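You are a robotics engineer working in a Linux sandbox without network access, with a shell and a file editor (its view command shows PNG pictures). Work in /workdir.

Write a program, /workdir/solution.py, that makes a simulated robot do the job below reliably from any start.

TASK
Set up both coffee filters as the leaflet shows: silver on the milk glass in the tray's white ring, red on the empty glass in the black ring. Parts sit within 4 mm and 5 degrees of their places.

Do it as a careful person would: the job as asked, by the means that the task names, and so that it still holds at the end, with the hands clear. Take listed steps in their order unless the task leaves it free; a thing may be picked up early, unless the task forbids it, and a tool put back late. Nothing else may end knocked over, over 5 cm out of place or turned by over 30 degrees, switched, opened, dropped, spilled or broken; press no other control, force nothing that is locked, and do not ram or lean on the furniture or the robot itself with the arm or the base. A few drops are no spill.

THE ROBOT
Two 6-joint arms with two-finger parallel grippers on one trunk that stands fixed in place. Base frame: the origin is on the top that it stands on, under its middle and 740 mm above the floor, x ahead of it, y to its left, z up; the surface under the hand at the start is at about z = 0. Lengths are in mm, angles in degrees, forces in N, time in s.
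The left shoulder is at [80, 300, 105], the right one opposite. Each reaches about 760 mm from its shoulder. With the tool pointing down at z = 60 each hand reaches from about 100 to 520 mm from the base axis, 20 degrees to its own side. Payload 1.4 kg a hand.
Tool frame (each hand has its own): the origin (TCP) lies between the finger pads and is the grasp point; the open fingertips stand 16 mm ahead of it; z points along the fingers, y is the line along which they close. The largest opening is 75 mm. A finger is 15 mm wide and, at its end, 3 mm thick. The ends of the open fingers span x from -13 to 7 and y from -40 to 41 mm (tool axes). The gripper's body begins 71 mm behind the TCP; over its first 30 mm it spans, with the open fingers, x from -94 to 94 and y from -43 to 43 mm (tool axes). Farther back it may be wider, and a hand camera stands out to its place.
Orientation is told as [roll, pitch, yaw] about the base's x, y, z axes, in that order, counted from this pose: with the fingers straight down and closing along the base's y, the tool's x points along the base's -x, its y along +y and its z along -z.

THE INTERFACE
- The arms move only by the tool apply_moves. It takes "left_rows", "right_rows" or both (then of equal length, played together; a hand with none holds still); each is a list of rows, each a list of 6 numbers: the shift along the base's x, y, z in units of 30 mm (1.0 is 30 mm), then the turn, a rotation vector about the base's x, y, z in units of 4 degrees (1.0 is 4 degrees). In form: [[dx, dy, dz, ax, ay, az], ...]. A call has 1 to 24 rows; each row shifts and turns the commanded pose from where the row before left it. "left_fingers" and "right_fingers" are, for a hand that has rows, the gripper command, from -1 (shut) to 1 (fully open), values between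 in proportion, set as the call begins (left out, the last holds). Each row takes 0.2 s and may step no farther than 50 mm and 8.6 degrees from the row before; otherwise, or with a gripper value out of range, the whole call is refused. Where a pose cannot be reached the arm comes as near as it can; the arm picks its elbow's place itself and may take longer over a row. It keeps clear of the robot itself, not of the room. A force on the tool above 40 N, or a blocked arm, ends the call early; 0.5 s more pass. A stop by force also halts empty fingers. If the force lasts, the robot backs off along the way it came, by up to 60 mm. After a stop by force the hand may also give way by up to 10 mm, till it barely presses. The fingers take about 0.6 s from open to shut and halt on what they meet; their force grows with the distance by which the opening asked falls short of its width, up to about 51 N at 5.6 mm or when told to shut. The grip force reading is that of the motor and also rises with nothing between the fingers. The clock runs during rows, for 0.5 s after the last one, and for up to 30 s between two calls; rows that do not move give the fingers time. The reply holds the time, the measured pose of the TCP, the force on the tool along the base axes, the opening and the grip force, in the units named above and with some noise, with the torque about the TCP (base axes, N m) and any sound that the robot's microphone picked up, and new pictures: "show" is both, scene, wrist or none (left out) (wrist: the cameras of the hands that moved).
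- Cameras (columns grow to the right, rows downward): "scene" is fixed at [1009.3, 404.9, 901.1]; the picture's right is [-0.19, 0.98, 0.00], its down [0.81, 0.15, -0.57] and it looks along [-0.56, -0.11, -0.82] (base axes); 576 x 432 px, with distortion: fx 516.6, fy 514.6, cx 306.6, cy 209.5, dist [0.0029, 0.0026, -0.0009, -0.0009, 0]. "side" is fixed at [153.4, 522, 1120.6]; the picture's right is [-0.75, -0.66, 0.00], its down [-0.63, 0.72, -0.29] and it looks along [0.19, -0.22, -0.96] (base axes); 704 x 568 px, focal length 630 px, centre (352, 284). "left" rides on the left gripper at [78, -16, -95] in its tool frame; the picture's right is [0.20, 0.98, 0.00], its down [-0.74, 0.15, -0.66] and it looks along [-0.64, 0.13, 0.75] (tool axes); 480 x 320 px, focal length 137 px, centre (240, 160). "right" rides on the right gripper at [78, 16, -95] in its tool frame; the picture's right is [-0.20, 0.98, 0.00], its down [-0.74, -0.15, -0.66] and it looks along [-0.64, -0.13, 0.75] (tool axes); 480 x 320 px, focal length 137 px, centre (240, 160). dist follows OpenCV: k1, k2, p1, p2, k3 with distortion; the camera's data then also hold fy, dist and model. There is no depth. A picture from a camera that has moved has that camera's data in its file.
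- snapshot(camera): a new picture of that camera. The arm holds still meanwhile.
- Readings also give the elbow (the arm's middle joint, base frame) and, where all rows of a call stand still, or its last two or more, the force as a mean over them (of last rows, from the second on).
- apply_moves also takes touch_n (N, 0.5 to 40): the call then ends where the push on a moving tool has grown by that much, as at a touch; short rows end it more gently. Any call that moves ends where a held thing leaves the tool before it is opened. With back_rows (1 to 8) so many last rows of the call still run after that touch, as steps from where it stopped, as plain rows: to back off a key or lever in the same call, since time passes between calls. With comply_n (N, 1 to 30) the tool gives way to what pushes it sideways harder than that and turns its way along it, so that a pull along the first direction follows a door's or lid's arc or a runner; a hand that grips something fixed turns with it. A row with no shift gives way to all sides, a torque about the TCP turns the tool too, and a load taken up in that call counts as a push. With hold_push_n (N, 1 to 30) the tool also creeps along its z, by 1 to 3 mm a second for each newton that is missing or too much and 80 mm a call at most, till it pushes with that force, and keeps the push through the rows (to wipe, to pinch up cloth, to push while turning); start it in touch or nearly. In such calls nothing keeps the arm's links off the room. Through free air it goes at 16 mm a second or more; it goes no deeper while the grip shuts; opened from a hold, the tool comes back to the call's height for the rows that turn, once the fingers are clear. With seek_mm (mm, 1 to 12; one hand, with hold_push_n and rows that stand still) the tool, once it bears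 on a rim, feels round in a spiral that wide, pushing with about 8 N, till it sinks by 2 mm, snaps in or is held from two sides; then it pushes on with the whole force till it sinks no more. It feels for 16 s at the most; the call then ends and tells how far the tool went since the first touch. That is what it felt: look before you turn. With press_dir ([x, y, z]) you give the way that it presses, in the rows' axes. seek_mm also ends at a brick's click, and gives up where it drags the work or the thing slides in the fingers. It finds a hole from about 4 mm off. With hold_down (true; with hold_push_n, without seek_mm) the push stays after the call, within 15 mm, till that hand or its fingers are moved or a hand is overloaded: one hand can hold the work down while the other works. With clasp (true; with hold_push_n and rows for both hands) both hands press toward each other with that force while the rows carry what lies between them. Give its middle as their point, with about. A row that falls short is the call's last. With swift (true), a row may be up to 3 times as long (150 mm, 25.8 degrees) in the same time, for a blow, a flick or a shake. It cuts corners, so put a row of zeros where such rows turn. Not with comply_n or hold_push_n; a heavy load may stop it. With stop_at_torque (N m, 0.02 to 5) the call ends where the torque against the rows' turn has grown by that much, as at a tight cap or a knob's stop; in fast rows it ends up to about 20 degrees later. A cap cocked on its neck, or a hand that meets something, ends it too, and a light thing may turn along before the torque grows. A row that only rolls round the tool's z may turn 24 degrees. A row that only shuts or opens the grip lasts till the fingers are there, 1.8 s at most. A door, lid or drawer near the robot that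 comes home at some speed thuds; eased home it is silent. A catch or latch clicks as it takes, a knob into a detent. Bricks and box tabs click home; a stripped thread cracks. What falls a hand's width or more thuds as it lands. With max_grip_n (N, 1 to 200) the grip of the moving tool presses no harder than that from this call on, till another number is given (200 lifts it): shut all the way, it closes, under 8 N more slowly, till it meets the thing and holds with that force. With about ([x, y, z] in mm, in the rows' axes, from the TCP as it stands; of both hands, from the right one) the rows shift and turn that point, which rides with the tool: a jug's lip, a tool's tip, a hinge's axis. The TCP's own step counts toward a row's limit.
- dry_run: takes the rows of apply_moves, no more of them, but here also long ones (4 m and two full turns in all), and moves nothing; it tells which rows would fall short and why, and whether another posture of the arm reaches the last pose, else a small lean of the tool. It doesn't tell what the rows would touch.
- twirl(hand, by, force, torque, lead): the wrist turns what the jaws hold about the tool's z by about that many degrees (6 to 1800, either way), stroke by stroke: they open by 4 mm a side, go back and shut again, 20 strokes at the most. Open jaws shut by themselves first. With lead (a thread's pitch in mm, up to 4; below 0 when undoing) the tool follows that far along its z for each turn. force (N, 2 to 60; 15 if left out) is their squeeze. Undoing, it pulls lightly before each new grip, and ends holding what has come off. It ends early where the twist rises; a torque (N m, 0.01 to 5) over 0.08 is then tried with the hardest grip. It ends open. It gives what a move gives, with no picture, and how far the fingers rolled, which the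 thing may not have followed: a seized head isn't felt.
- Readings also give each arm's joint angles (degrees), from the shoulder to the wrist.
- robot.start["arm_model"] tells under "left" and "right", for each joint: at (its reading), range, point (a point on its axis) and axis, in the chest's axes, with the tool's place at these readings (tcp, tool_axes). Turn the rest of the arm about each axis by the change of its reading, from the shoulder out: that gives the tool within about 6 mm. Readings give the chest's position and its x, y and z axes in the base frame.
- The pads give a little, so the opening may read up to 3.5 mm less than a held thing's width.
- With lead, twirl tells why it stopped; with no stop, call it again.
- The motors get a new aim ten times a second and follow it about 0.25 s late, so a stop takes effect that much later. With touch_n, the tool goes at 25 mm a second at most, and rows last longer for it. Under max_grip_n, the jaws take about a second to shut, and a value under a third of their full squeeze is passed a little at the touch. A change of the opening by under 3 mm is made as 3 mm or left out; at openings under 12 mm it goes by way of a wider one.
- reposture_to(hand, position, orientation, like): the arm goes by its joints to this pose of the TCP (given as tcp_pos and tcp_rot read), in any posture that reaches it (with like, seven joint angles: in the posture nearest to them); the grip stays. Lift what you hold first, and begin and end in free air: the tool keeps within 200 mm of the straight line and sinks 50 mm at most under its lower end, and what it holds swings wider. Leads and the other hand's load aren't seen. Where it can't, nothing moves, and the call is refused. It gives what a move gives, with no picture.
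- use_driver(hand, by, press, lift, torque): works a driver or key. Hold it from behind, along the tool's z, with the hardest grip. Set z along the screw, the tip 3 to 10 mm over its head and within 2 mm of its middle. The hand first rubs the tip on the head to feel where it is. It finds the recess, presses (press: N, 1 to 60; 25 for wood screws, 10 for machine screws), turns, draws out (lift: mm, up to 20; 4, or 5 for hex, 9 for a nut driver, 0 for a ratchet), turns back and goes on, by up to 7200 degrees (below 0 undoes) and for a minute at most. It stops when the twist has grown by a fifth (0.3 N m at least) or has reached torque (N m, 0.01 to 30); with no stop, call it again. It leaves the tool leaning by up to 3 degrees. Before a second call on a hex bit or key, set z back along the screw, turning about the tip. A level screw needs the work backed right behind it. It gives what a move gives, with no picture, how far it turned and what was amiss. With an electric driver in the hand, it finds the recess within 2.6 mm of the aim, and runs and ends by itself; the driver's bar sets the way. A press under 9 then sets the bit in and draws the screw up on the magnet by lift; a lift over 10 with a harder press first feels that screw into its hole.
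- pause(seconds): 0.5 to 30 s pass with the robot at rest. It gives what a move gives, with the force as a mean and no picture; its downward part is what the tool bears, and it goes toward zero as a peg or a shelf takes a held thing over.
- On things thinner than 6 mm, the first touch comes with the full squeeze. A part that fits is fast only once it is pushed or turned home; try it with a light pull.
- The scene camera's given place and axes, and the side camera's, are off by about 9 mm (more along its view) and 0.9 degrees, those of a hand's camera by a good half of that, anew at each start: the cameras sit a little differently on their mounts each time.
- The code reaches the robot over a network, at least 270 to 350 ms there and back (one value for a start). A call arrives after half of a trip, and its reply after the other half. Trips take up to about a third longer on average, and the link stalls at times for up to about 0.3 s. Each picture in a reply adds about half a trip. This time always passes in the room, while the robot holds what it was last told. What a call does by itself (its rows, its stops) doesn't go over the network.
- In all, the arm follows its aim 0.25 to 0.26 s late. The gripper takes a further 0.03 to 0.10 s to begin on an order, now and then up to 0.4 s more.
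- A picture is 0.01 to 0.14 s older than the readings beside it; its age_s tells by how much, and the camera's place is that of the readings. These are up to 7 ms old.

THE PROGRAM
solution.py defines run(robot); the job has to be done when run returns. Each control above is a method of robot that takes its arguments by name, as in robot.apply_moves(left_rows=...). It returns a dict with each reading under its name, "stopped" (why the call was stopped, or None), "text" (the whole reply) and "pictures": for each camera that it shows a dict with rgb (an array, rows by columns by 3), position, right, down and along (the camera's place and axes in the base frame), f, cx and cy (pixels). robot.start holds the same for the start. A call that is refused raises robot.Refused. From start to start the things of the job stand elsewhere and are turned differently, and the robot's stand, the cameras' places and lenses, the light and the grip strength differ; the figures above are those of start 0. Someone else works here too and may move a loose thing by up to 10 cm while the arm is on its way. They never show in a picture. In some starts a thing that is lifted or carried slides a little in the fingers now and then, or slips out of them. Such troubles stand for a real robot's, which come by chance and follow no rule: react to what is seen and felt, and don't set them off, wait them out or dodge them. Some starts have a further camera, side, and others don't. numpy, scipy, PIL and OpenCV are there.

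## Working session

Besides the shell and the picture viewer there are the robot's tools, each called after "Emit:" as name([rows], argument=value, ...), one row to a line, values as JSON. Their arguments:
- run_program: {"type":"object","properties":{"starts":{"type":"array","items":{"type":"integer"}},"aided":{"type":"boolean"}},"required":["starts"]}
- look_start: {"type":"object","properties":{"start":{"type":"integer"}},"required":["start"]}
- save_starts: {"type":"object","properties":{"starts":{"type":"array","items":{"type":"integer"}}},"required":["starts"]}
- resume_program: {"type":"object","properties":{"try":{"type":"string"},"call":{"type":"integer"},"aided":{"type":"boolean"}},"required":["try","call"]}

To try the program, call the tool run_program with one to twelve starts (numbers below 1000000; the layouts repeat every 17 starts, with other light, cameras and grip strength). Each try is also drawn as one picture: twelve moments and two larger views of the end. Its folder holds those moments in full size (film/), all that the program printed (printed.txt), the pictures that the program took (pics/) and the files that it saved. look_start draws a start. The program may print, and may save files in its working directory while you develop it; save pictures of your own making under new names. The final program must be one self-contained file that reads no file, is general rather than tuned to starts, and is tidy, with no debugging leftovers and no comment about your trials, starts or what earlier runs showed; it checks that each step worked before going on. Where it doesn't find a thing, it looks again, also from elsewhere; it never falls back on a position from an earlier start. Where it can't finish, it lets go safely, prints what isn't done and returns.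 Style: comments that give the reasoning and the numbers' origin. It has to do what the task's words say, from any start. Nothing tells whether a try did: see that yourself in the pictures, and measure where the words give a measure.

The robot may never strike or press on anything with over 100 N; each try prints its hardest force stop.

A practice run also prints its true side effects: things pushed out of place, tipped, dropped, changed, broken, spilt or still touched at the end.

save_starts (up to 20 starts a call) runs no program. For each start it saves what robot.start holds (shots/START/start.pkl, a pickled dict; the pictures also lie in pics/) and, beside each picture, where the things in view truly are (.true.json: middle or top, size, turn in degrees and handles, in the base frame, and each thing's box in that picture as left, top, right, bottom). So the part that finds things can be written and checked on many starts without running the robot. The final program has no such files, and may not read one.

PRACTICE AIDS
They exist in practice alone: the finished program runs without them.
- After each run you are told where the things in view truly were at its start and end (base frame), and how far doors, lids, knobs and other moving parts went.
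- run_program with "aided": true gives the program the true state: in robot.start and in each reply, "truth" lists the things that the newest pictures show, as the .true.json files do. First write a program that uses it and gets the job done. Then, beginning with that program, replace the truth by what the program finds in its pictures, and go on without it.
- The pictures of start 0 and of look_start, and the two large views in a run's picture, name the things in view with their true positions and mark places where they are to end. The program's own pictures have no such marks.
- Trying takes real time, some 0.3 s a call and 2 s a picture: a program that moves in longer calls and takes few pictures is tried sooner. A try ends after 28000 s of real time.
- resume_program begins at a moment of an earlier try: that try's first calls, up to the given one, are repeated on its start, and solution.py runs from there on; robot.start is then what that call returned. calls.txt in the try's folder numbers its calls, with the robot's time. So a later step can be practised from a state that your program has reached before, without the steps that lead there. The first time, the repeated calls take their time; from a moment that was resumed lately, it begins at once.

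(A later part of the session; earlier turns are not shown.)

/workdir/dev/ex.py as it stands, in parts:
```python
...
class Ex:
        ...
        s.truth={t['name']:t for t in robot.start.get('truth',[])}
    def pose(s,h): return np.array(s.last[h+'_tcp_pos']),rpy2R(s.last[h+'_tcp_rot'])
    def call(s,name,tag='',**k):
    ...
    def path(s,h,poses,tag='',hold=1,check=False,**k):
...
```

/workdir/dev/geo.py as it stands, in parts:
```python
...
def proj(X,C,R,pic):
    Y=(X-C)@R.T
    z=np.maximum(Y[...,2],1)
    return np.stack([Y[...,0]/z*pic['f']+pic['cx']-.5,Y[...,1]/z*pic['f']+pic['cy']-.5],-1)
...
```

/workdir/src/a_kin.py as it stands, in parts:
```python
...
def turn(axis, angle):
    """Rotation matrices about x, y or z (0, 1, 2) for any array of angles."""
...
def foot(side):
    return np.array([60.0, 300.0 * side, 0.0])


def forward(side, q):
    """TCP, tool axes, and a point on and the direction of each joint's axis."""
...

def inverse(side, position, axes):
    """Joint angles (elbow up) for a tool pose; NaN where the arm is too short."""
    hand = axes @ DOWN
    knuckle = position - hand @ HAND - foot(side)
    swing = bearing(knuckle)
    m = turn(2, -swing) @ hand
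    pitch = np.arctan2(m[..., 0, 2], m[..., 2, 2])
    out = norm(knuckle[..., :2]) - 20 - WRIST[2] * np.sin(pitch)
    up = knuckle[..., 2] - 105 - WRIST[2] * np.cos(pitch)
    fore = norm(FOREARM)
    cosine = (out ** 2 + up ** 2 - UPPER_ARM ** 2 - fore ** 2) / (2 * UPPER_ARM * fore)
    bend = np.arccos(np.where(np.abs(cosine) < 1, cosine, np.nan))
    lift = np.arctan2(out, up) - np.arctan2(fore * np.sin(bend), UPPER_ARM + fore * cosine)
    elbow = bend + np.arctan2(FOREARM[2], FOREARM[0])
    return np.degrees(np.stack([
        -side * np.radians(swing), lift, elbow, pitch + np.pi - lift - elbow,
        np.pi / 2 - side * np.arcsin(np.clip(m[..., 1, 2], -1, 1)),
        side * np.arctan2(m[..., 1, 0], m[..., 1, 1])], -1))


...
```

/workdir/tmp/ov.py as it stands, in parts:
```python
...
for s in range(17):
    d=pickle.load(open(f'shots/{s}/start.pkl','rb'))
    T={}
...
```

Emit:
run_program(starts=[0,1,2,3,4,5,6,7,8], aided=true)

```text
start 0: the program ran to its end; ended at 110 s after 69 calls; force stops 0; side effects: none; picture: runs/006_start0/film.png
truly, at the start (base frame, mm): coffee tray middle [333.0, 409.0, 10.0], turned -166.0 degrees; milk glass middle [381.0, 131.0, 41.0], turned -18.0 degrees; silver filter saucer middle [597.0, 241.0, 9.0], turned 48.0 degrees; silver filter chamber middle [450.0, 263.0, 26.0], turned 176.0 degrees; silver filter tamper middle [235.0, -14.0, 19.0], turned -128.0 degrees; silver filter lid middle [636.0, 494.0, 16.0], turned 109.0 degrees; empty glass middle [637.0, 346.0, 41.0], turned 51.0 degrees; red filter saucer middle [152.0, 100.0, 9.0], turned -60.0 degrees; red filter chamber middle [291.0, 75.0, 26.0], turned 126.0 degrees; red filter tamper middle [722.0, 392.0, 19.0], turned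 172.0 degrees; red filter lid middle [401.0, 27.0, 16.0], turned -125.0 degrees; leaflet middle [603.0, 7.0, 133.0], turned -132.0 degrees
truly, at the end (base frame, mm): coffee tray middle [333.0, 409.0, 10.0], turned -166.0 degrees; milk glass middle [381.0, 131.0, 41.0], turned -18.0 degrees; silver filter saucer middle [597.0, 241.0, 9.0], turned 48.0 degrees; silver filter chamber middle [450.0, 263.0, 26.0], turned 176.0 degrees; silver filter tamper middle [235.0, -14.0, 19.0], turned -128.0 degrees; silver filter lid middle [636.0, 494.0, 16.0], turned 109.0 degrees; empty glass middle [637.0, 346.0, 41.0], turned 51.0 degrees; red filter saucer middle [152.0, 100.0, 9.0], turned -60.0 degrees; red filter chamber middle [291.0, 75.0, 26.0], turned 126.0 degrees; red filter tamper middle [722.0, 392.0, 19.0], turned 172.0 degrees; red filter lid middle [401.0, 27.0, 16.0], turned -125.0 degrees
STOP stopped in row 11 (right hand): the arm was blocked; the commanded pose is now the measured one
STOP stopped in row 4 (right hand): the arm was blocked; the commanded pose is now the measured one
STOP stopped in row 2 (right hand): the arm was blocked; the commanded pose is now the measured one
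STOP stopped in row 10 (right hand): the arm was blocked (forearm on something outside); the commanded pose is now the measured one
STOP stopped in row 6 (right hand): the arm was blocked (forearm on something outside); the commanded pose is now the measured one

start 1: the program ran to its end; ended at 110 s after 69 calls; force stops 0; side effects: none; picture: runs/006_start1/film.png
truly, at the start (base frame, mm): coffee tray middle [371.0, 283.0, 10.0], turned -142.0 degrees; milk glass middle [366.0, 76.0, 41.0], turned 72.0 degrees; silver filter saucer middle [480.0, 549.0, 9.0], turned -109.0 degrees; silver filter chamber middle [557.0, 413.0, 26.0], turned -88.0 degrees; silver filter tamper middle [140.0, 98.0, 19.0], turned -35.0 degrees; silver filter lid middle [655.0, 495.0, 16.0], turned 26.0 degrees; empty glass middle [623.0, 265.0, 41.0], turned 42.0 degrees; red filter saucer middle [496.0, 139.0, 9.0], turned -136.0 degrees; red filter chamber middle [292.0, -83.0, 26.0], turned 42.0 degrees; red filter tamper middle [806.0, 336.0, 19.0], turned -79.0 degrees; red filter lid middle [131.0, -47.0, 16.0], turned -16.0 degrees; leaflet middle [552.0, -86.0, 133.0], turned -127.0 degrees
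truly, at the end (base frame, mm): coffee tray middle [371.0, 283.0, 10.0], turned -142.0 degrees; milk glass middle [366.0, 76.0, 41.0], turned 72.0 degrees; silver filter saucer middle [480.0, 549.0, 9.0], turned -109.0 degrees; silver filter chamber middle [557.0, 413.0, 26.0], turned -88.0 degrees; silver filter tamper middle [140.0, 98.0, 19.0], turned -35.0 degrees; silver filter lid middle [655.0, 495.0, 16.0], turned 26.0 degrees; empty glass middle [623.0, 265.0, 41.0], turned 42.0 degrees; red filter saucer middle [496.0, 139.0, 9.0], turned -136.0 degrees; red filter chamber middle [292.0, -83.0, 26.0], turned 42.0 degrees; red filter tamper middle [806.0, 336.0, 19.0], turned -79.0 degrees; red filter lid middle [131.0, -47.0, 16.0], turned -16.0 degrees; leaflet middle [552.0, -86.0, 133.0], turned -127.0 degrees
STOP stopped in row 9 (right hand): the arm was blocked; the commanded pose is now the measured one
STOP stopped in row 3 (right hand): the arm was blocked; the commanded pose is now the measured one
STOP stopped in row 2 (right hand): the arm was blocked; the commanded pose is now the measured one
STOP stopped in row 4 (right hand): the arm was blocked; the commanded pose is now the measured one
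STOP stopped in row 4 (right hand): the arm was blocked; the commanded pose is now the measured one
STOP stopped in row 3 (right hand): the arm was blocked; the commanded pose is now the measured one
STOP stopped in row 7 (right hand): the arm was blocked; the commanded pose is now the measured one
STOP stopped in row 5 (right hand): the arm was blocked; the commanded pose is now the measured one

start 2: the program ran to its end; ended at 113 s after 69 calls; force stops 1, the hardest at 40 N; side effects: none; picture: runs/006_start2/film.png
truly, at the start (base frame, mm): coffee tray middle [357.0, -155.0, 10.0], turned -34.0 degrees; milk glass middle [555.0, -287.0, 41.0], turned -87.0 degrees; silver filter saucer middle [334.0, 124.0, 9.0], turned -110.0 degrees; silver filter chamber middle [418.0, 39.0, 26.0], turned 21.0 degrees; silver filter tamper middle [805.0, -272.0, 19.0], turned 167.0 degrees; silver filter lid middle [135.0, -152.0, 16.0], turned 78.0 degrees; empty glass middle [65.0, 78.0, 41.0], turned -46.0 degrees; red filter saucer middle [403.0, -420.0, 9.0], turned -171.0 degrees; red filter chamber middle [641.0, -420.0, 26.0], turned 131.0 degrees; red filter tamper middle [220.0, 50.0, 19.0], turned 77.0 degrees; red filter lid middle [503.0, -517.0, 16.0], turned -40.0 degrees; leaflet middle [682.0, 18.0, 133.0], turned -47.0 degrees
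truly, at the end (base frame, mm): coffee tray middle [357.0, -155.0, 10.0], turned -34.0 degrees; milk glass middle [555.0, -287.0, 41.0], turned -87.0 degrees; silver filter saucer middle [334.0, 124.0, 9.0], turned -110.0 degrees; silver filter chamber middle [418.0, 39.0, 26.0], turned 21.0 degrees; silver filter tamper middle [805.0, -272.0, 19.0], turned 167.0 degrees; silver filter lid middle [135.0, -152.0, 16.0], turned 78.0 degrees; empty glass middle [65.0, 78.0, 41.0], turned -46.0 degrees; red filter saucer middle [403.0, -420.0, 9.0], turned -171.0 degrees; red filter chamber middle [641.0, -420.0, 26.0], turned 131.0 degrees; red filter tamper middle [220.0, 50.0, 19.0], turned 77.0 degrees; red filter lid middle [503.0, -517.0, 16.0], turned -40.0 degrees
STOP stopped in row 7 (left hand): the arm was blocked (forearm on something outside); the commanded pose is now the measured one
STOP stopped in row 9 (left hand): the force on the tool passed its limit at 40 N (the readings are from after the stop); the commanded pose is now the measured one

start 3: the program ran to its end; ended at 114 s after 66 calls; force stops 0; side effects: none; picture: runs/006_start3/film.png
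truly, at the start (base frame, mm): coffee tray middle [322.0, -267.0, 10.0], turned 146.0 degrees; milk glass middle [125.0, -496.0, 41.0], turned 87.0 degrees; silver filter saucer middle [568.0, 124.0, 9.0], turned 9.0 degrees; silver filter chamber middle [310.0, -33.0, 26.0], turned 74.0 degrees; silver filter tamper middle [526.0, -578.0, 19.0], turned 48.0 degrees; silver filter lid middle [315.0, 134.0, 16.0], turned 10.0 degrees; empty glass middle [133.0, 41.0, 41.0], turned -13.0 degrees; red filter saucer middle [263.0, -512.0, 9.0], turned -103.0 degrees; red filter chamber middle [377.0, -465.0, 26.0], turned 18.0 degrees; red filter tamper middle [187.0, -52.0, 19.0], turned -58.0 degrees; red filter lid middle [233.0, -704.0, 16.0], turned -153.0 degrees
truly, at the end (base frame, mm): coffee tray middle [322.0, -267.0, 10.0], turned 146.0 degrees; milk glass middle [125.0, -496.0, 41.0], turned 87.0 degrees; silver filter saucer middle [568.0, 124.0, 9.0], turned 9.0 degrees; silver filter chamber middle [310.0, -33.0, 26.0], turned 74.0 degrees; silver filter tamper middle [526.0, -578.0, 19.0], turned 48.0 degrees; silver filter lid middle [315.0, 134.0, 16.0], turned 10.0 degrees; empty glass middle [133.0, 41.0, 41.0], turned -13.0 degrees; red filter saucer middle [263.0, -512.0, 9.0], turned -103.0 degrees; red filter chamber middle [377.0, -465.0, 26.0], turned 18.0 degrees; red filter tamper middle [187.0, -52.0, 19.0], turned -58.0 degrees; red filter lid middle [233.0, -704.0, 16.0], turned -153.0 degrees

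start 4: the program ran to its end; ended at 112 s after 69 calls; force stops 0; side effects: none; picture: runs/006_start4/film.png
truly, at the start (base frame, mm): coffee tray middle [318.0, -281.0, 10.0], turned -160.0 degrees; milk glass middle [730.0, -606.0, 41.0], turned 129.0 degrees; silver filter saucer middle [174.0, 131.0, 9.0], turned 156.0 degrees; silver filter chamber middle [370.0, -54.0, 26.0], turned 135.0 degrees; silver filter tamper middle [443.0, -431.0, 19.0], turned 131.0 degrees; silver filter lid middle [46.0, -114.0, 16.0], turned 98.0 degrees; empty glass middle [233.0, -110.0, 41.0], turned -60.0 degrees; red filter saucer middle [478.0, -576.0, 9.0], turned -37.0 degrees; red filter chamber middle [586.0, -452.0, 26.0], turned 10.0 degrees; red filter tamper middle [302.0, 59.0, 19.0], turned 100.0 degrees; red filter lid middle [773.0, -368.0, 16.0], turned 16.0 degrees; leaflet middle [564.0, 37.0, 133.0], turned -51.0 degrees
truly, at the end (base frame, mm): coffee tray middle [318.0, -281.0, 10.0], turned -160.0 degrees; milk glass middle [730.0, -606.0, 41.0], turned 129.0 degrees; silver filter saucer middle [174.0, 131.0, 9.0], turned 156.0 degrees; silver filter chamber middle [370.0, -54.0, 26.0], turned 135.0 degrees; silver filter tamper middle [443.0, -431.0, 19.0], turned 131.0 degrees; silver filter lid middle [46.0, -114.0, 16.0], turned 98.0 degrees; empty glass middle [233.0, -110.0, 41.0], turned -60.0 degrees; red filter saucer middle [478.0, -576.0, 9.0], turned -37.0 degrees; red filter chamber middle [586.0, -452.0, 26.0], turned 10.0 degrees; red filter tamper middle [302.0, 59.0, 19.0], turned 100.0 degrees; red filter lid middle [773.0, -368.0, 16.0], turned 16.0 degrees
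STOP stopped in row 12 (left hand): the arm was blocked; the commanded pose is now the measured one
STOP stopped in row 4 (left hand): the arm was blocked; the commanded pose is now the measured one
STOP stopped in row 5 (left hand): the arm was blocked (forearm on something outside); the commanded pose is now the measured one
STOP stopped in row 3 (left hand): the arm was blocked; the commanded pose is now the measured one
STOP stopped in row 9 (left hand): the arm was blocked; the commanded pose is now the measured one
STOP stopped in row 5 (left hand): the arm was blocked; the commanded pose is now the measured one

start 5: the program ran to its end; ended at 111 s after 69 calls; force stops 0; side effects: none; picture: runs/006_start5/film.png
truly, at the start (base frame, mm): coffee tray middle [309.0, -215.0, 10.0], turned -118.0 degrees; milk glass middle [518.0, -235.0, 41.0], turned 79.0 degrees; silver filter saucer middle [234.0, -6.0, 9.0], turned -138.0 degrees; silver filter chamber middle [135.0, 27.0, 26.0], turned 47.0 degrees; silver filter tamper middle [445.0, -370.0, 19.0], turned 150.0 degrees; silver filter lid middle [71.0, 110.0, 16.0], turned 157.0 degrees; empty glass middle [145.0, -99.0, 41.0], turned -177.0 degrees; red filter saucer middle [418.0, -547.0, 9.0], turned -106.0 degrees; red filter chamber middle [760.0, -339.0, 26.0], turned 178.0 degrees; red filter tamper middle [263.0, 176.0, 19.0], turned -64.0 degrees; red filter lid middle [630.0, -381.0, 16.0], turned 104.0 degrees; leaflet middle [584.0, -27.0, 133.0], turned -35.0 degrees
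truly, at the end (base frame, mm): coffee tray middle [309.0, -215.0, 10.0], turned -118.0 degrees; milk glass middle [518.0, -235.0, 41.0], turned 79.0 degrees; silver filter saucer middle [234.0, -6.0, 9.0], turned -138.0 degrees; silver filter chamber middle [135.0, 27.0, 26.0], turned 47.0 degrees; silver filter tamper middle [445.0, -370.0, 19.0], turned 150.0 degrees; silver filter lid middle [71.0, 110.0, 16.0], turned 157.0 degrees; empty glass middle [145.0, -99.0, 41.0], turned -177.0 degrees; red filter saucer middle [418.0, -547.0, 9.0], turned -106.0 degrees; red filter chamber middle [760.0, -339.0, 26.0], turned 178.0 degrees; red filter tamper middle [263.0, 176.0, 19.0], turned -64.0 degrees; red filter lid middle [630.0, -381.0, 16.0], turned 104.0 degrees
STOP stopped in row 7 (left hand): the arm was blocked (forearm on something outside); the commanded pose is now the measured one
STOP stopped in row 11 (left hand): the arm was blocked (forearm on something outside); the commanded pose is now the measured one

start 6: the program ran to its end; ended at 114 s after 69 calls; force stops 0; side effects: none; picture: runs/006_start6/film.png
truly, at the start (base frame, mm): coffee tray middle [256.0, -10.0, 10.0], turned -94.0 degrees; milk glass middle [509.0, -235.0, 41.0], turned -12.0 degrees; silver filter saucer middle [108.0, 94.0, 9.0], turned -14.0 degrees; silver filter chamber middle [226.0, 392.0, 26.0], turned -111.0 degrees; silver filter tamper middle [165.0, -189.0, 19.0], turned -88.0 degrees; silver filter lid middle [398.0, 145.0, 16.0], turned -116.0 degrees; empty glass middle [269.0, 232.0, 41.0], turned 74.0 degrees; red filter saucer middle [231.0, -376.0, 9.0], turned 93.0 degrees; red filter chamber middle [401.0, -160.0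, 26.0], turned 116.0 degrees; red filter tamper middle [319.0, 361.0, 19.0], turned 150.0 degrees; red filter lid middle [478.0, -499.0, 16.0], turned -132.0 degrees; leaflet middle [610.0, 101.0, 133.0], turned -94.0 degrees
truly, at the end (base frame, mm): coffee tray middle [256.0, -10.0, 10.0], turned -94.0 degrees; milk glass middle [509.0, -235.0, 41.0], turned -12.0 degrees; silver filter saucer middle [108.0, 94.0, 9.0], turned -14.0 degrees; silver filter chamber middle [226.0, 392.0, 26.0], turned -111.0 degrees; silver filter tamper middle [165.0, -189.0, 19.0], turned -88.0 degrees; silver filter lid middle [398.0, 145.0, 16.0], turned -116.0 degrees; empty glass middle [269.0, 232.0, 41.0], turned 74.0 degrees; red filter saucer middle [231.0, -376.0, 9.0], turned 93.0 degrees; red filter chamber middle [401.0, -160.0, 26.0], turned 116.0 degrees; red filter tamper middle [319.0, 361.0, 19.0], turned 150.0 degrees; red filter lid middle [478.0, -499.0, 16.0], turned -132.0 degrees

start 7: the program ran to its end; ended at 112 s after 66 calls; force stops 0; side effects: none; picture: runs/006_start7/film.png
truly, at the start (base frame, mm): coffee tray middle [256.0, 165.0, 10.0], turned -100.0 degrees; milk glass middle [378.0, -67.0, 41.0], turned -105.0 degrees; silver filter saucer middle [96.0, 491.0, 9.0], turned 70.0 degrees; silver filter chamber middle [328.0, 426.0, 26.0], turned 16.0 degrees; silver filter tamper middle [195.0, -224.0, 19.0], turned 96.0 degrees; silver filter lid middle [411.0, 262.0, 16.0], turned -93.0 degrees; empty glass middle [416.0, 155.0, 41.0], turned -77.0 degrees; red filter saucer middle [214.0, -83.0, 9.0], turned -56.0 degrees; red filter chamber middle [491.0, -284.0, 26.0], turned 26.0 degrees; red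 filter tamper middle [177.0, 377.0, 19.0], turned -14.0 degrees; red filter lid middle [286.0, -306.0, 16.0], turned -106.0 degrees; leaflet middle [618.0, 235.0, 133.0], turned -87.0 degrees
truly, at the end (base frame, mm): coffee tray middle [256.0, 165.0, 10.0], turned -100.0 degrees; milk glass middle [378.0, -67.0, 41.0], turned -105.0 degrees; silver filter saucer middle [96.0, 491.0, 9.0], turned 70.0 degrees; silver filter chamber middle [328.0, 426.0, 26.0], turned 16.0 degrees; silver filter tamper middle [195.0, -224.0, 19.0], turned 96.0 degrees; silver filter lid middle [411.0, 262.0, 16.0], turned -93.0 degrees; empty glass middle [416.0, 155.0, 41.0], turned -77.0 degrees; red filter saucer middle [214.0, -83.0, 9.0], turned -56.0 degrees; red filter chamber middle [491.0, -284.0, 26.0], turned 26.0 degrees; red filter tamper middle [177.0, 377.0, 19.0], turned -14.0 degrees; red filter lid middle [286.0, -306.0, 16.0], turned -106.0 degrees

start 8: the program ran to its end; ended at 118 s after 69 calls; force stops 0; side effects: none; picture: runs/006_start8/film.png
truly, at the start (base frame, mm): coffee tray middle [333.0, 257.0, 10.0], turned -23.0 degrees; milk glass middle [56.0, 145.0, 41.0], turned 168.0 degrees; silver filter saucer middle [477.0, 385.0, 9.0], turned -105.0 degrees; silver filter chamber middle [667.0, 224.0, 26.0], turned 121.0 degrees; silver filter tamper middle [257.0, -77.0, 19.0], turned 129.0 degrees; silver filter lid middle [434.0, 524.0, 16.0], turned 144.0 degrees; empty glass middle [697.0, 458.0, 41.0], turned -123.0 degrees; red filter saucer middle [421.0, 22.0, 9.0], turned 101.0 degrees; red filter chamber middle [19.0, -121.0, 26.0], turned -170.0 degrees; red filter tamper middle [551.0, 159.0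, 19.0], turned 79.0 degrees; red filter lid middle [180.0, -9.0, 16.0], turned -7.0 degrees; leaflet middle [652.0, -44.0, 133.0], turned -129.0 degrees
truly, at the end (base frame, mm): coffee tray middle [333.0, 257.0, 10.0], turned -23.0 degrees; milk glass middle [56.0, 145.0, 41.0], turned 168.0 degrees; silver filter saucer middle [477.0, 385.0, 9.0], turned -105.0 degrees; silver filter chamber middle [667.0, 224.0, 26.0], turned 121.0 degrees; silver filter tamper middle [257.0, -77.0, 19.0], turned 129.0 degrees; silver filter lid middle [434.0, 524.0, 16.0], turned 144.0 degrees; empty glass middle [697.0, 458.0, 41.0], turned -123.0 degrees; red filter saucer middle [421.0, 22.0, 9.0], turned 101.0 degrees; red filter chamber middle [19.0, -121.0, 26.0], turned -170.0 degrees; red filter tamper middle [551.0, 159.0, 19.0], turned 79.0 degrees; red filter lid middle [180.0, -9.0, 16.0], turned -7.0 degrees
STOP stopped in row 9 (right hand): the arm was blocked (forearm on something outside); the commanded pose is now the measured one
STOP stopped in row 12 (right hand): the arm was blocked (forearm on something outside); the commanded pose is now the measured one
```

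```bash
cd /workdir; cat > tmp/a.py <<'E'
import sys; sys.path.insert(0,'dev');sys.path.insert(0,'src')
import pickle; from a_kin import *; import kin as K
for s in (0,1,2,4,5,8):
    L=pickle.load(open(f'runs/006_start{s}/log.pkl','rb'))
    for i,(tag,k,r) in enumerate(L):
        if r.get('stopped'):
            h='left' if 'left_rows' in k else 'right'
            q=np.delete(r[h+'_joint angles'],2);p,R,P,A=forward(SIDE[h],q)
            print(s,i,tag,h,q.round(),'tcp',p.round(),'elbow',P[2].round(),'wrist',P[3].round(),'F',r[h+'_contact_force'],'cmd',k['cmd'][h][0].round())
E
python3 tmp/a.py; python3 - <<'E'
import cv2,numpy as np,glob
r=[]
for s in(0,1,2,4,5,8):
    r.append(cv2.resize(cv2.imread(f'/workdir/shots/{s}/pics/000_scene.png'),(480,360)))
cv2.imwrite('/workdir/tmp/m.png',np.vstack([np.hstack(r[:3]),np.hstack(r[3:])]))
E
```

```text
0 2 park right [-42.  -4.  99.  82.  90.   1.] tcp [ 223. -445.  164.] elbow [  61. -301.  368.] wrist [ 248. -466.  406.] F [0.0, -1.4, 0.7] cmd [ 127. -551.  175.]
0 32 view right [-46.  -6.  85.  77.  91.   1.] tcp [ 253. -501.  233.] elbow [  56. -296.  368.] wrist [ 217. -461.  471.] F [-0.1, 0.0, 0.0] cmd [ 417. -621.  200.]
0 33 back right [-46.  -6.  85.  77.  91.   1.] tcp [ 254. -501.  233.] elbow [  56. -296.  368.] wrist [ 217. -461.  471.] F [0.9, -0.1, 0.0] cmd [ 276. -494.  232.]
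0 34 view right [-15.   7.  69.  88.  90.   0.] tcp [ 349. -378.  242.] elbow [ 110. -314.  367.] wrist [ 325. -373.  485.] F [0.6, 0.6, 2.8] cmd [ 524. -424.  200.]
0 36 park right [-38.  -7.  91.  73.  90.   0.] tcp [ 279. -472.  213.] elbow [  52. -293.  367.] wrist [ 238. -441.  452.] F [-1.6, -2.1, -0.4] cmd [ 127. -551.  175.]
1 2 park right [-28.  -4. 100.  85.  90.  -0.] tcp [ 240. -398.  162.] elbow [  61. -301.  368.] wrist [ 281. -420.  402.] F [-2.0, 2.6, -1.9] cmd [ 127. -551.  175.]
1 21 view right [-30.  -4. 101.  84.  90.  -0.] tcp [ 235. -401.  161.] elbow [  59. -300.  368.] wrist [ 276. -425.  401.] F [-2.8, 1.5, -1.4] cmd [ 130. -493.  150.]
1 23 view right [-26.  -3. 101.  83.  90. -42.] tcp [ 244. -421.  156.] elbow [  64. -302.  369.] wrist [ 289. -412.  396.] F [1.3, 1.9, 0.9] cmd [ 265. -300.  150.]
1 31 view right [-33.  -7.  86.  78.  94.   9.] tcp [ 284. -453.  236.] elbow [  50. -294.  367.] wrist [ 242. -418.  474.] F [-2.1, 2.8, -3.0] cmd [ 214. -546.  232.]
1 32 view right [-34.  -7.  85.  78.  92.   4.] tcp [ 285. -452.  236.] elbow [  51. -294.  367.] wrist [ 241. -420.  474.] F [-1.0, 1.9, -0.5] cmd [ 417. -621.  200.]
1 33 back right [-36.  -7.  85.  79.  92.   4.] tcp [ 277. -459.  238.] elbow [  50. -293.  367.] wrist [ 235. -425.  476.] F [-0.1, 1.0, -0.9] cmd [ 276. -494.  232.]
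1 34 view right [-15.   1.  79.  78.  90.   1.] tcp [ 355. -379.  234.] elbow [  82. -306.  369.] wrist [ 305. -365.  473.] F [0.3, -0.4, 3.4] cmd [ 524. -424.  200.]
1 36 park right [-28.  -6.  88.  76.  90.  -0.] tcp [ 301. -428.  225.] elbow [  51. -295.  367.] wrist [ 257. -404.  464.] F [-0.6, -0.5, 1.7] cmd [ 127. -551.  175.]
2 14 view left [-42.   5.  74.  78.  90.   0.] tcp [300. 519. 237.] elbow [ 90. 328. 368.] wrist [259. 482. 475.] F [1.4, 1.1, 2.4] cmd [417. 621. 200.]
2 16 view left [-15.  14.  67.  73.  90.   0.] tcp [428. 401. 224.] elbow [141. 322. 361.] wrist [365. 384. 459.] F [3.1, 1.5, 2.8] cmd [524. 424. 200.]
4 1 park left [-49.  -4.  98.  83.  90.   1.] tcp [203. 467. 170.] elbow [ 60. 300. 368.] wrist [222. 488. 412.] F [-1.2, 0.8, 0.2] cmd [127. 551. 175.]
4 13 view left [-37.  -6.  85.  76.  94.   8.] tcp [283. 474. 234.] elbow [ 55. 297. 368.] wrist [240. 434. 471.] F [-0.7, 0.8, 1.4] cmd [214. 546. 232.]
4 14 view left [-37.  -1.  76.  90.  91.   2.] tcp [264. 456. 247.] elbow [ 72. 309. 369.] wrist [248. 442. 490.] F [-3.0, -3.8, -0.6] cmd [417. 621. 200.]
4 15 back left [-38.  -4.  83.  81.  91.   2.] tcp [270. 468. 236.] elbow [ 59. 300. 368.] wrist [238. 441. 477.] F [-1.6, -1.9, -3.6] cmd [276. 494. 232.]
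4 16 view left [-14.   8.  65.  90.  90.   1.] tcp [354. 376. 250.] elbow [117. 315. 366.] wrist [329. 369. 492.] F [-1.1, -1.6, -0.7] cmd [524. 424. 200.]
4 18 park left [-33.  -5.  88.  77.  90.   0.] tcp [291. 449. 218.] elbow [ 57. 298. 368.] wrist [255. 425. 459.] F [-1.0, 0.6, -0.2] cmd [127. 551. 175.]
5 14 view left [-42.   5.  74.  78.  91.   1.] tcp [299. 519. 238.] elbow [ 91. 328. 368.] wrist [260. 481. 476.] F [1.4, 2.2, 2.2] cmd [417. 621. 200.]
5 16 view left [-16.  18.  58.  83.  90.   1.] tcp [417. 399. 235.] elbow [157. 327. 356.] wrist [372. 387. 475.] F [2.4, 0.9, 3.8] cmd [524. 424. 200.]
8 32 view right [-43.  12.  61.  93.  89.   0.] tcp [ 286. -505.  249.] elbow [ 114. -350.  364.] wrist [ 274. -496.  493.] F [1.4, 0.6, 3.1] cmd [ 417. -621.  200.]
8 34 view right [-16.  21.  54.  86.  90.   0.] tcp [ 417. -401.  235.] elbow [ 169. -331.  352.] wrist [ 379. -392.  477.] F [-5.6, 1.9, -4.4] cmd [ 524. -424.  200.]
```

View /workdir/runs/006_start1/film.png

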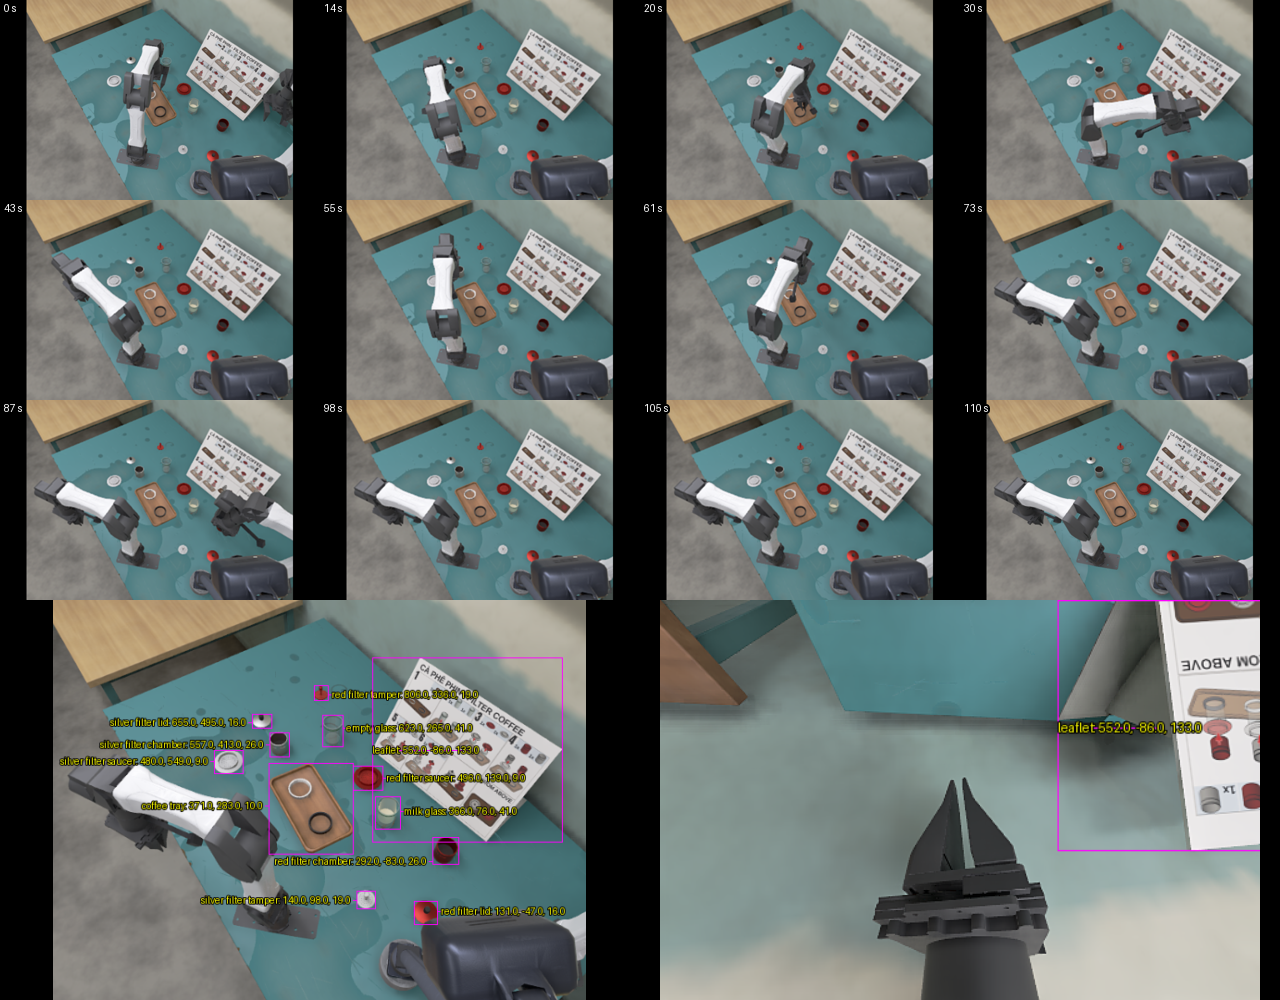

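```bash
cd /workdir
cat > tmp/a.py <<'E'
import sys; sys.path.insert(0,'dev');sys.path.insert(0,'src')
import pickle; from a_kin import *; from geo import proj
out=[]
S=5.5
xs,ys=np.meshgrid(np.arange(1150,-450,-S),np.arange(1050,-1050,-S),indexing='ij');X=np.stack([xs,ys,0*xs],-1)
f=lambda c:(int((1050-c[1])/S),int((1150-c[0])/S))
for s in range(17):
    st=pickle.load(open(f'shots/{s}/start.pkl','rb'));im=np.zeros(xs.shape+(3,),np.uint8)
    for c in('left','right','scene','side'):
        p=st['pictures'][c];C=np.array(p['position']);R=np.array([p['right'],p['down'],p['along']])
        u=proj(X,C,R,p).astype('f4');H,W=p['rgb'].shape[:2]
        ok=(u[...,0]>0)&(u[...,0]<W-1)&(u[...,1]>0)&(u[...,1]<H-1)&((X-C)@R[2]>1)
        a=cv2.remap(p['rgb'][:,:,::-1],u[...,0],u[...,1],1).astype(float);a*=110/np.median(p['rgb'][...,1])
        teal=a[...,2]<.75*a[...,1]
        put=ok&(teal|(im.max(2)==0)|((im[...,2]>=.75*im[...,1])))
        im[put]=a.clip(0,255)[put]
    for h in SIDE: cv2.circle(im,f(foot(SIDE[h])),int(300/S),(0,255,255));cv2.circle(im,f(foot(SIDE[h])),2,(0,0,255),-1)
    cv2.putText(im,str(s),(5,20),0,.7,(0,0,255),2);out.append(im)
    try:
        for tag,k,r in pickle.load(open(f'runs/006_start{s}/log.pkl','rb')):
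            if r.get('stopped'):
                h='left' if 'left_rows' in k else 'right';cv2.circle(im,f(r[h+'_tcp_pos']),2,(255,0,255),-1)
    except FileNotFoundError: pass
out=out[:16]
cv2.imwrite('tmp/m.png',np.vstack([np.hstack(out[i:i+4]) for i in range(0,16,4)]))
E
python3 tmp/a.py
```

```text
(no output)
```

View /workdir/tmp/m.png

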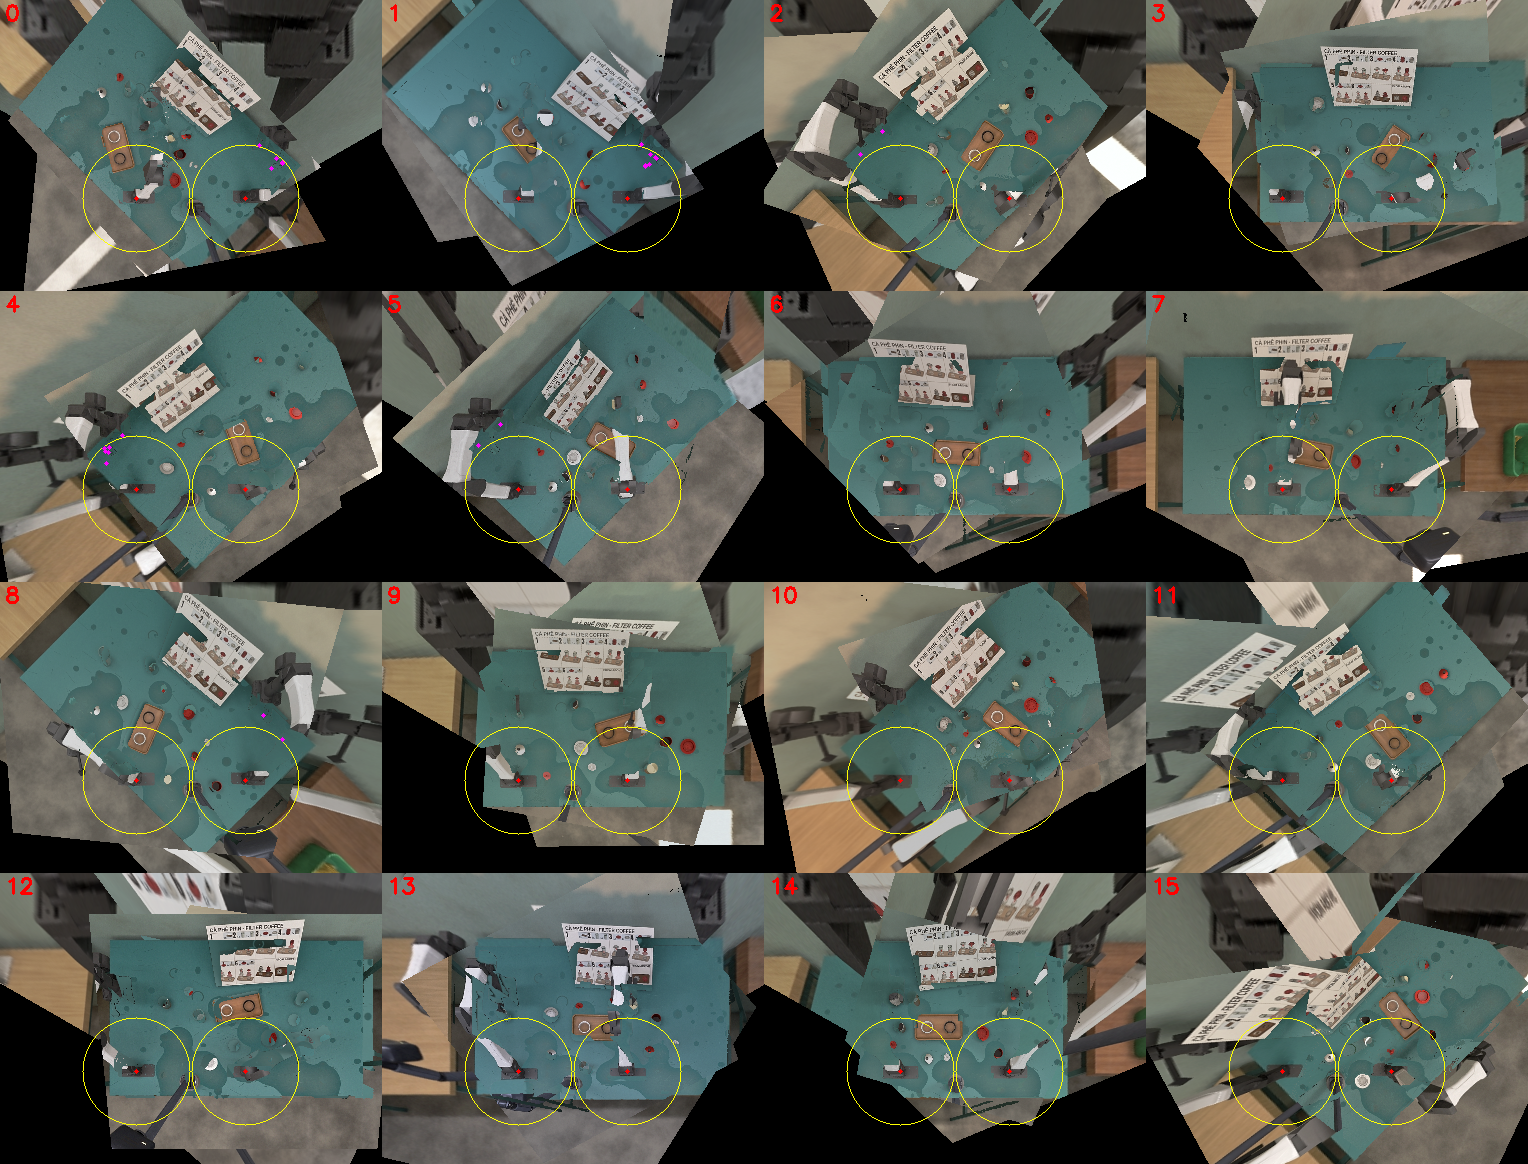

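```bash
cd /workdir; cat > tmp/a.py <<'E'
import sys; sys.path.insert(0,'dev');sys.path.insert(0,'src')
import pickle; from a_kin import *; from geo import proj
from scipy import ndimage as ni
S=5
xs,ys=np.meshgrid(np.arange(1400,-600,-S),np.arange(1200,-1200,-S),indexing='ij');X=np.stack([xs,ys,0*xs],-1)
for s in range(17):
    st=pickle.load(open(f'shots/{s}/start.pkl','rb'));res=[]
    for c in('side','scene'):
        p=st['pictures'][c];C=np.array(p['position']);R=np.array([p['right'],p['down'],p['along']])
        u=proj(X,C,R,p).astype('f4')
        im=np.log(cv2.GaussianBlur(p['rgb'].astype('f4'),(0,0),1)+2);a=im[...,0]-im[...,1]
        t=np.percentile(a,12)
        m=cv2.remap((a<t+.15).astype(np.uint8),u[...,0],u[...,1],0)*((X-C)@R[2]>1)
        m=ni.binary_opening(m,iterations=4);l,n=ni.label(m);m=np.isin(l,1+np.flatnonzero(np.bincount(l.ravel())[1:]>2500))
        P=X[m][:,:2];an=np.array([-45,0,45]);d=(P@np.array([np.cos(np.radians(an)),np.sin(np.radians(an))])).max(0)
        res.append(d.round())
    d=np.max(res,0);k=np.argmin(d);n=turn(2,an[k])[:,0]
    print(s,res,an[k],'from bases',[round(d[k]-foot(x)@n) for x in(1,-1)],st['left_tcp_pos'],st['right_tcp_pos'],st['left_tcp_rot'][2],st['right_tcp_rot'][2])
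    try:
        for tag,kk,r in pickle.load(open(f'runs/006_start{s}/log.pkl','rb')):
            if r.get('stopped'):
                h='left' if 'left_rows' in kk else 'right';q=np.delete(r[h+'_joint angles'],2);p,R,P,A=forward(SIDE[h],q)
                print('      gap: wrist %.0f z %.0f  knuckle %.0f  tcp %.0f rail %.0f'%(d[k]-P[3]@n,P[3][2],d[k]-P[4]@n,d[k]-p@n,d[k]-max((p+R@[-98,y,-55])@n for y in(-45,45))),r['stopped'][30:75])
    except FileNotFoundError: pass
E
python3 tmp/a.py; python3 - <<'E'
import cv2,numpy as np,glob
r=[]
for s in(0,5,8,10,11,13):
    r.append(cv2.resize(cv2.imread(f'/workdir/shots/{s}/pics/000_scene.png'),(480,360)))
cv2.imwrite('/workdir/tmp/m.png',np.vstack([np.hstack(r[:3]),np.hstack(r[3:])]))
E
```

```text
0 [array([ 580., 1220., 1149.]), array([ 605.,  890., 1085.])] -45 from bases [775, 350] [397.2, 293.7, 119.7] [305.8, -294.1, 126.6] 0.2 -0.1
      gap: wrist 100 z 406  knuckle 96  tcp 133 rail 35 : the arm was blocked; the commanded pose is 
      gap: wrist 126 z 471  knuckle 97  tcp 72 rail 2  the arm was blocked; the commanded pose is n
      gap: wrist 126 z 471  knuckle 96  tcp 71 rail 2  the arm was blocked; the commanded pose is n
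      gap: wrist 112 z 485  knuckle 94  tcp 91 rail -0 : the arm was blocked (forearm on something o
      gap: wrist 125 z 452  knuckle 97  tcp 73 rail -1  the arm was blocked (forearm on something ou
1 [array([ 598., 1205., 1146.]), array([ 573., 1225., 1184.])] -45 from bases [768, 343] [397.9, 293.5, 118.5] [306.3, -294.4, 127.6] 0.1 -0.3
      gap: wrist 102 z 402  knuckle 103  tcp 147 rail 40  the arm was blocked; the commanded pose is n
      gap: wrist 102 z 401  knuckle 103  tcp 148 rail 41  the arm was blocked; the commanded pose is n
      gap: wrist 102 z 396  knuckle 103  tcp 127 rail 39  the arm was blocked; the commanded pose is n
      gap: wrist 131 z 474  knuckle 103  tcp 77 rail 7  the arm was blocked; the commanded pose is n
      gap: wrist 131 z 474  knuckle 102  tcp 77 rail 4  the arm was blocked; the commanded pose is n
      gap: wrist 131 z 476  knuckle 103  tcp 77 rail 6  the arm was blocked; the commanded pose is n
      gap: wrist 125 z 473  knuckle 100  tcp 79 rail -3  the arm was blocked; the commanded pose is n
      gap: wrist 130 z 464  knuckle 103  tcp 82 rail 2  the arm was blocked; the commanded pose is n
2 [array([1032., 1165.,  626.]), array([ 997., 1025.,  615.])] 45 from bases [371, 796] [398.0, 294.0, 121.8] [180.3, -530.0, 124.8] 0.3 -0.5
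      gap: wrist 102 z 475  knuckle 73  tcp 47 rail -23 the arm was blocked (forearm on something out
      gap: wrist 96 z 459  knuckle 68  tcp 40 rail -38 the force on the tool passed its limit at 40 
3 [array([1131.,  785.,  838.]), array([1294.,  825.,  849.])] 0 from bases [765, 765] [396.6, 294.3, 116.8] [158.3, -538.5, 124.2] 0.2 -0.5
4 [array([1181., 1225.,  587.]), array([1128., 1055.,  566.])] 45 from bases [332, 757] [305.8, 294.6, 128.1] [158.3, -538.7, 124.9] 0.3 -0.6
      gap: wrist 85 z 412  knuckle 80  tcp 114 rail 16  the arm was blocked; the commanded pose is n
      gap: wrist 110 z 471  knuckle 80  tcp 51 rail -16 the arm was blocked; the commanded pose is no
      gap: wrist 99 z 490  knuckle 80  tcp 78 rail -6 the arm was blocked (forearm on something out
      gap: wrist 107 z 477  knuckle 81  tcp 65 rail -11 the arm was blocked; the commanded pose is no
      gap: wrist 94 z 492  knuckle 76  tcp 71 rail -19 the arm was blocked; the commanded pose is no
      gap: wrist 106 z 459  knuckle 81  tcp 63 rail -17 the arm was blocked; the commanded pose is no
5 [array([1022., 1115.,  636.]), array([1124., 1140.,  608.])] 45 from bases [381, 806] [398.2, 292.9, 116.9] [398.1, -293.4, 124.5] 0.1 -0.1
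      gap: wrist 112 z 476  knuckle 83  tcp 58 rail -12 the arm was blocked (forearm on something out
      gap: wrist 100 z 475  knuckle 76  tcp 59 rail -25  the arm was blocked (forearm on something ou
6 [array([930., 780., 700.]), array([958., 795., 919.])] 0 from bases [735, 735] [397.0, 293.7, 117.8] [397.5, -293.4, 124.8] 0.1 -0.2
7 [array([ 905.,  790., 1138.]), array([ 969.,  790., 1128.])] 0 from bases [730, 730] [397.9, 293.9, 117.4] [398.1, -294.4, 124.7] 0.1 -0.1
8 [array([ 643., 1135., 1124.]), array([658., 985., 965.])] -45 from bases [828, 403] [166.7, 535.0, 120.6] [395.8, -294.3, 127.4] 0.5 -0.2
      gap: wrist 113 z 493  knuckle 96  tcp 98 rail 15  the arm was blocked (forearm on something ou
      gap: wrist 113 z 477  knuckle 91  tcp 79 rail -7 : the arm was blocked (forearm on something o
9 [array([1121.,  770.,  845.]), array([962., 780., 827.])] 0 from bases [720, 720] [397.1, 294.0, 118.5] [397.9, -294.3, 125.2] 0.2 -0.4
10 [array([1149., 1155.,  576.]), array([1138., 1085.,  612.])] 45 from bases [357, 782] [388.1, 220.4, 140.2] [158.5, -537.6, 125.0] -0.3 -0.4
11 [array([1142., 1215.,  594.]), array([1029.,  885.,  573.])] 45 from bases [339, 764] [306.2, 293.9, 120.5] [158.8, -538.1, 125.3] 0.1 -0.5
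12 [array([1202.,  780.,  852.]), array([1177.,  785.,  619.])] 0 from bases [725, 725] [397.1, 293.8, 123.5] [156.5, -533.4, 120.3] 0.2 -0.2
13 [array([1018.,  755.,  845.]), array([1036.,  800.,  916.])] 0 from bases [740, 740] [396.8, 293.4, 117.4] [398.3, -294.8, 124.8] 0.2 -0.3
14 [array([774., 770., 580.]), array([905., 780., 852.])] 0 from bases [720, 720] [398.1, 293.8, 125.2] [397.1, -294.1, 125.2] 0.2 -0.2
15 [array([1138.,  890.,  378.]), array([969., 775., 463.])] 45 from bases [208, 633] [298.6, 242.1, 128.8] [158.2, -538.3, 124.9] -0.4 -0.5
16 [array([707., 770., 856.]), array([771., 760., 824.])] 0 from bases [710, 710] [397.8, 293.4, 117.3] [398.4, -293.8, 125.1] 0.2 -0.3
```

View /workdir/tmp/m.png

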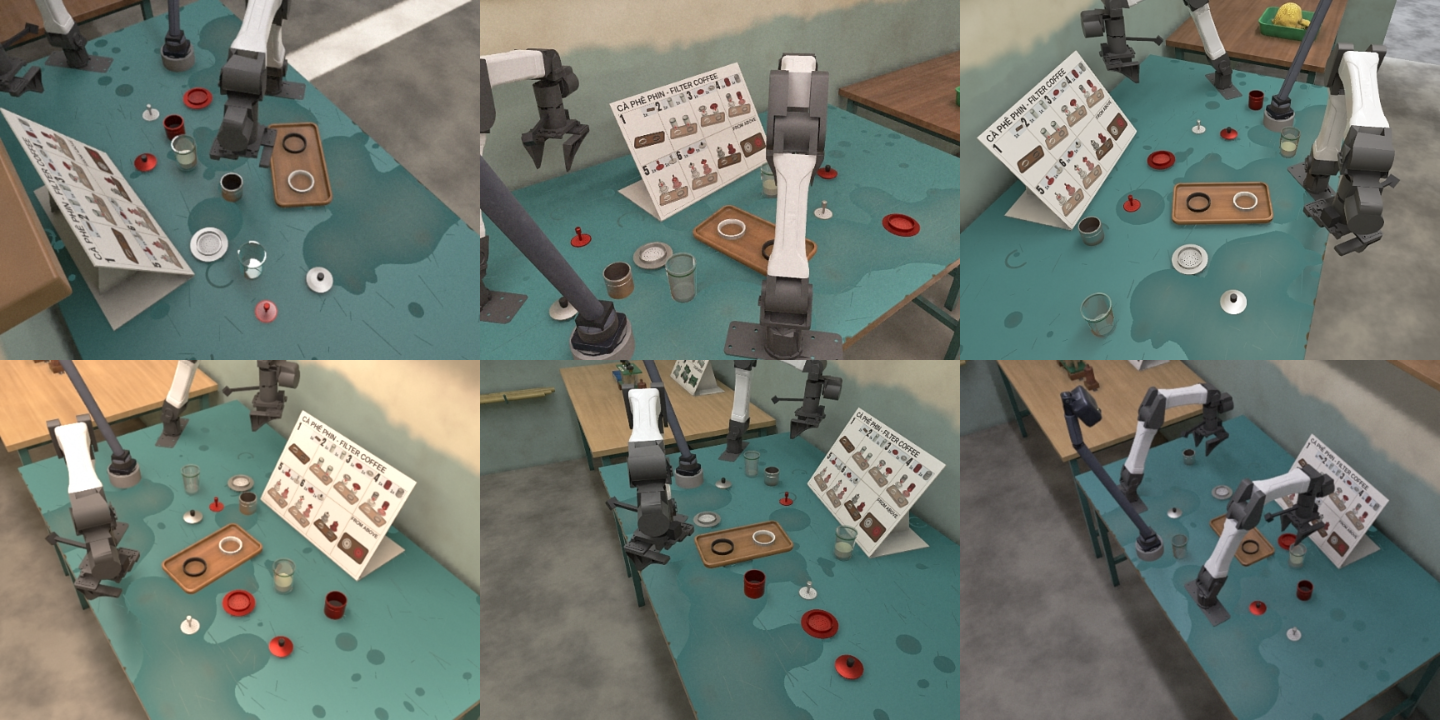

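```bash
cd /workdir
python3 - <<'E'
import cv2,numpy as np,pickle
r=[]
for s in range(9):
    L=pickle.load(open(f'/workdir/runs/006_start{s}/log.pkl','rb'))
    h='left' if s%2 else 'right'
    V=[x[2]['pictures'][h]['rgb'] for x in L if x[0]=='view' and h in x[2].get('pictures',{})]
    r.append(V[7 if s%3 else 4][::-1,::-1,::-1])
cv2.imwrite('/workdir/tmp/m.png',np.vstack([np.hstack(r[i:i+3]) for i in(0,3,6)]))
E
```

```text
(no output)
```

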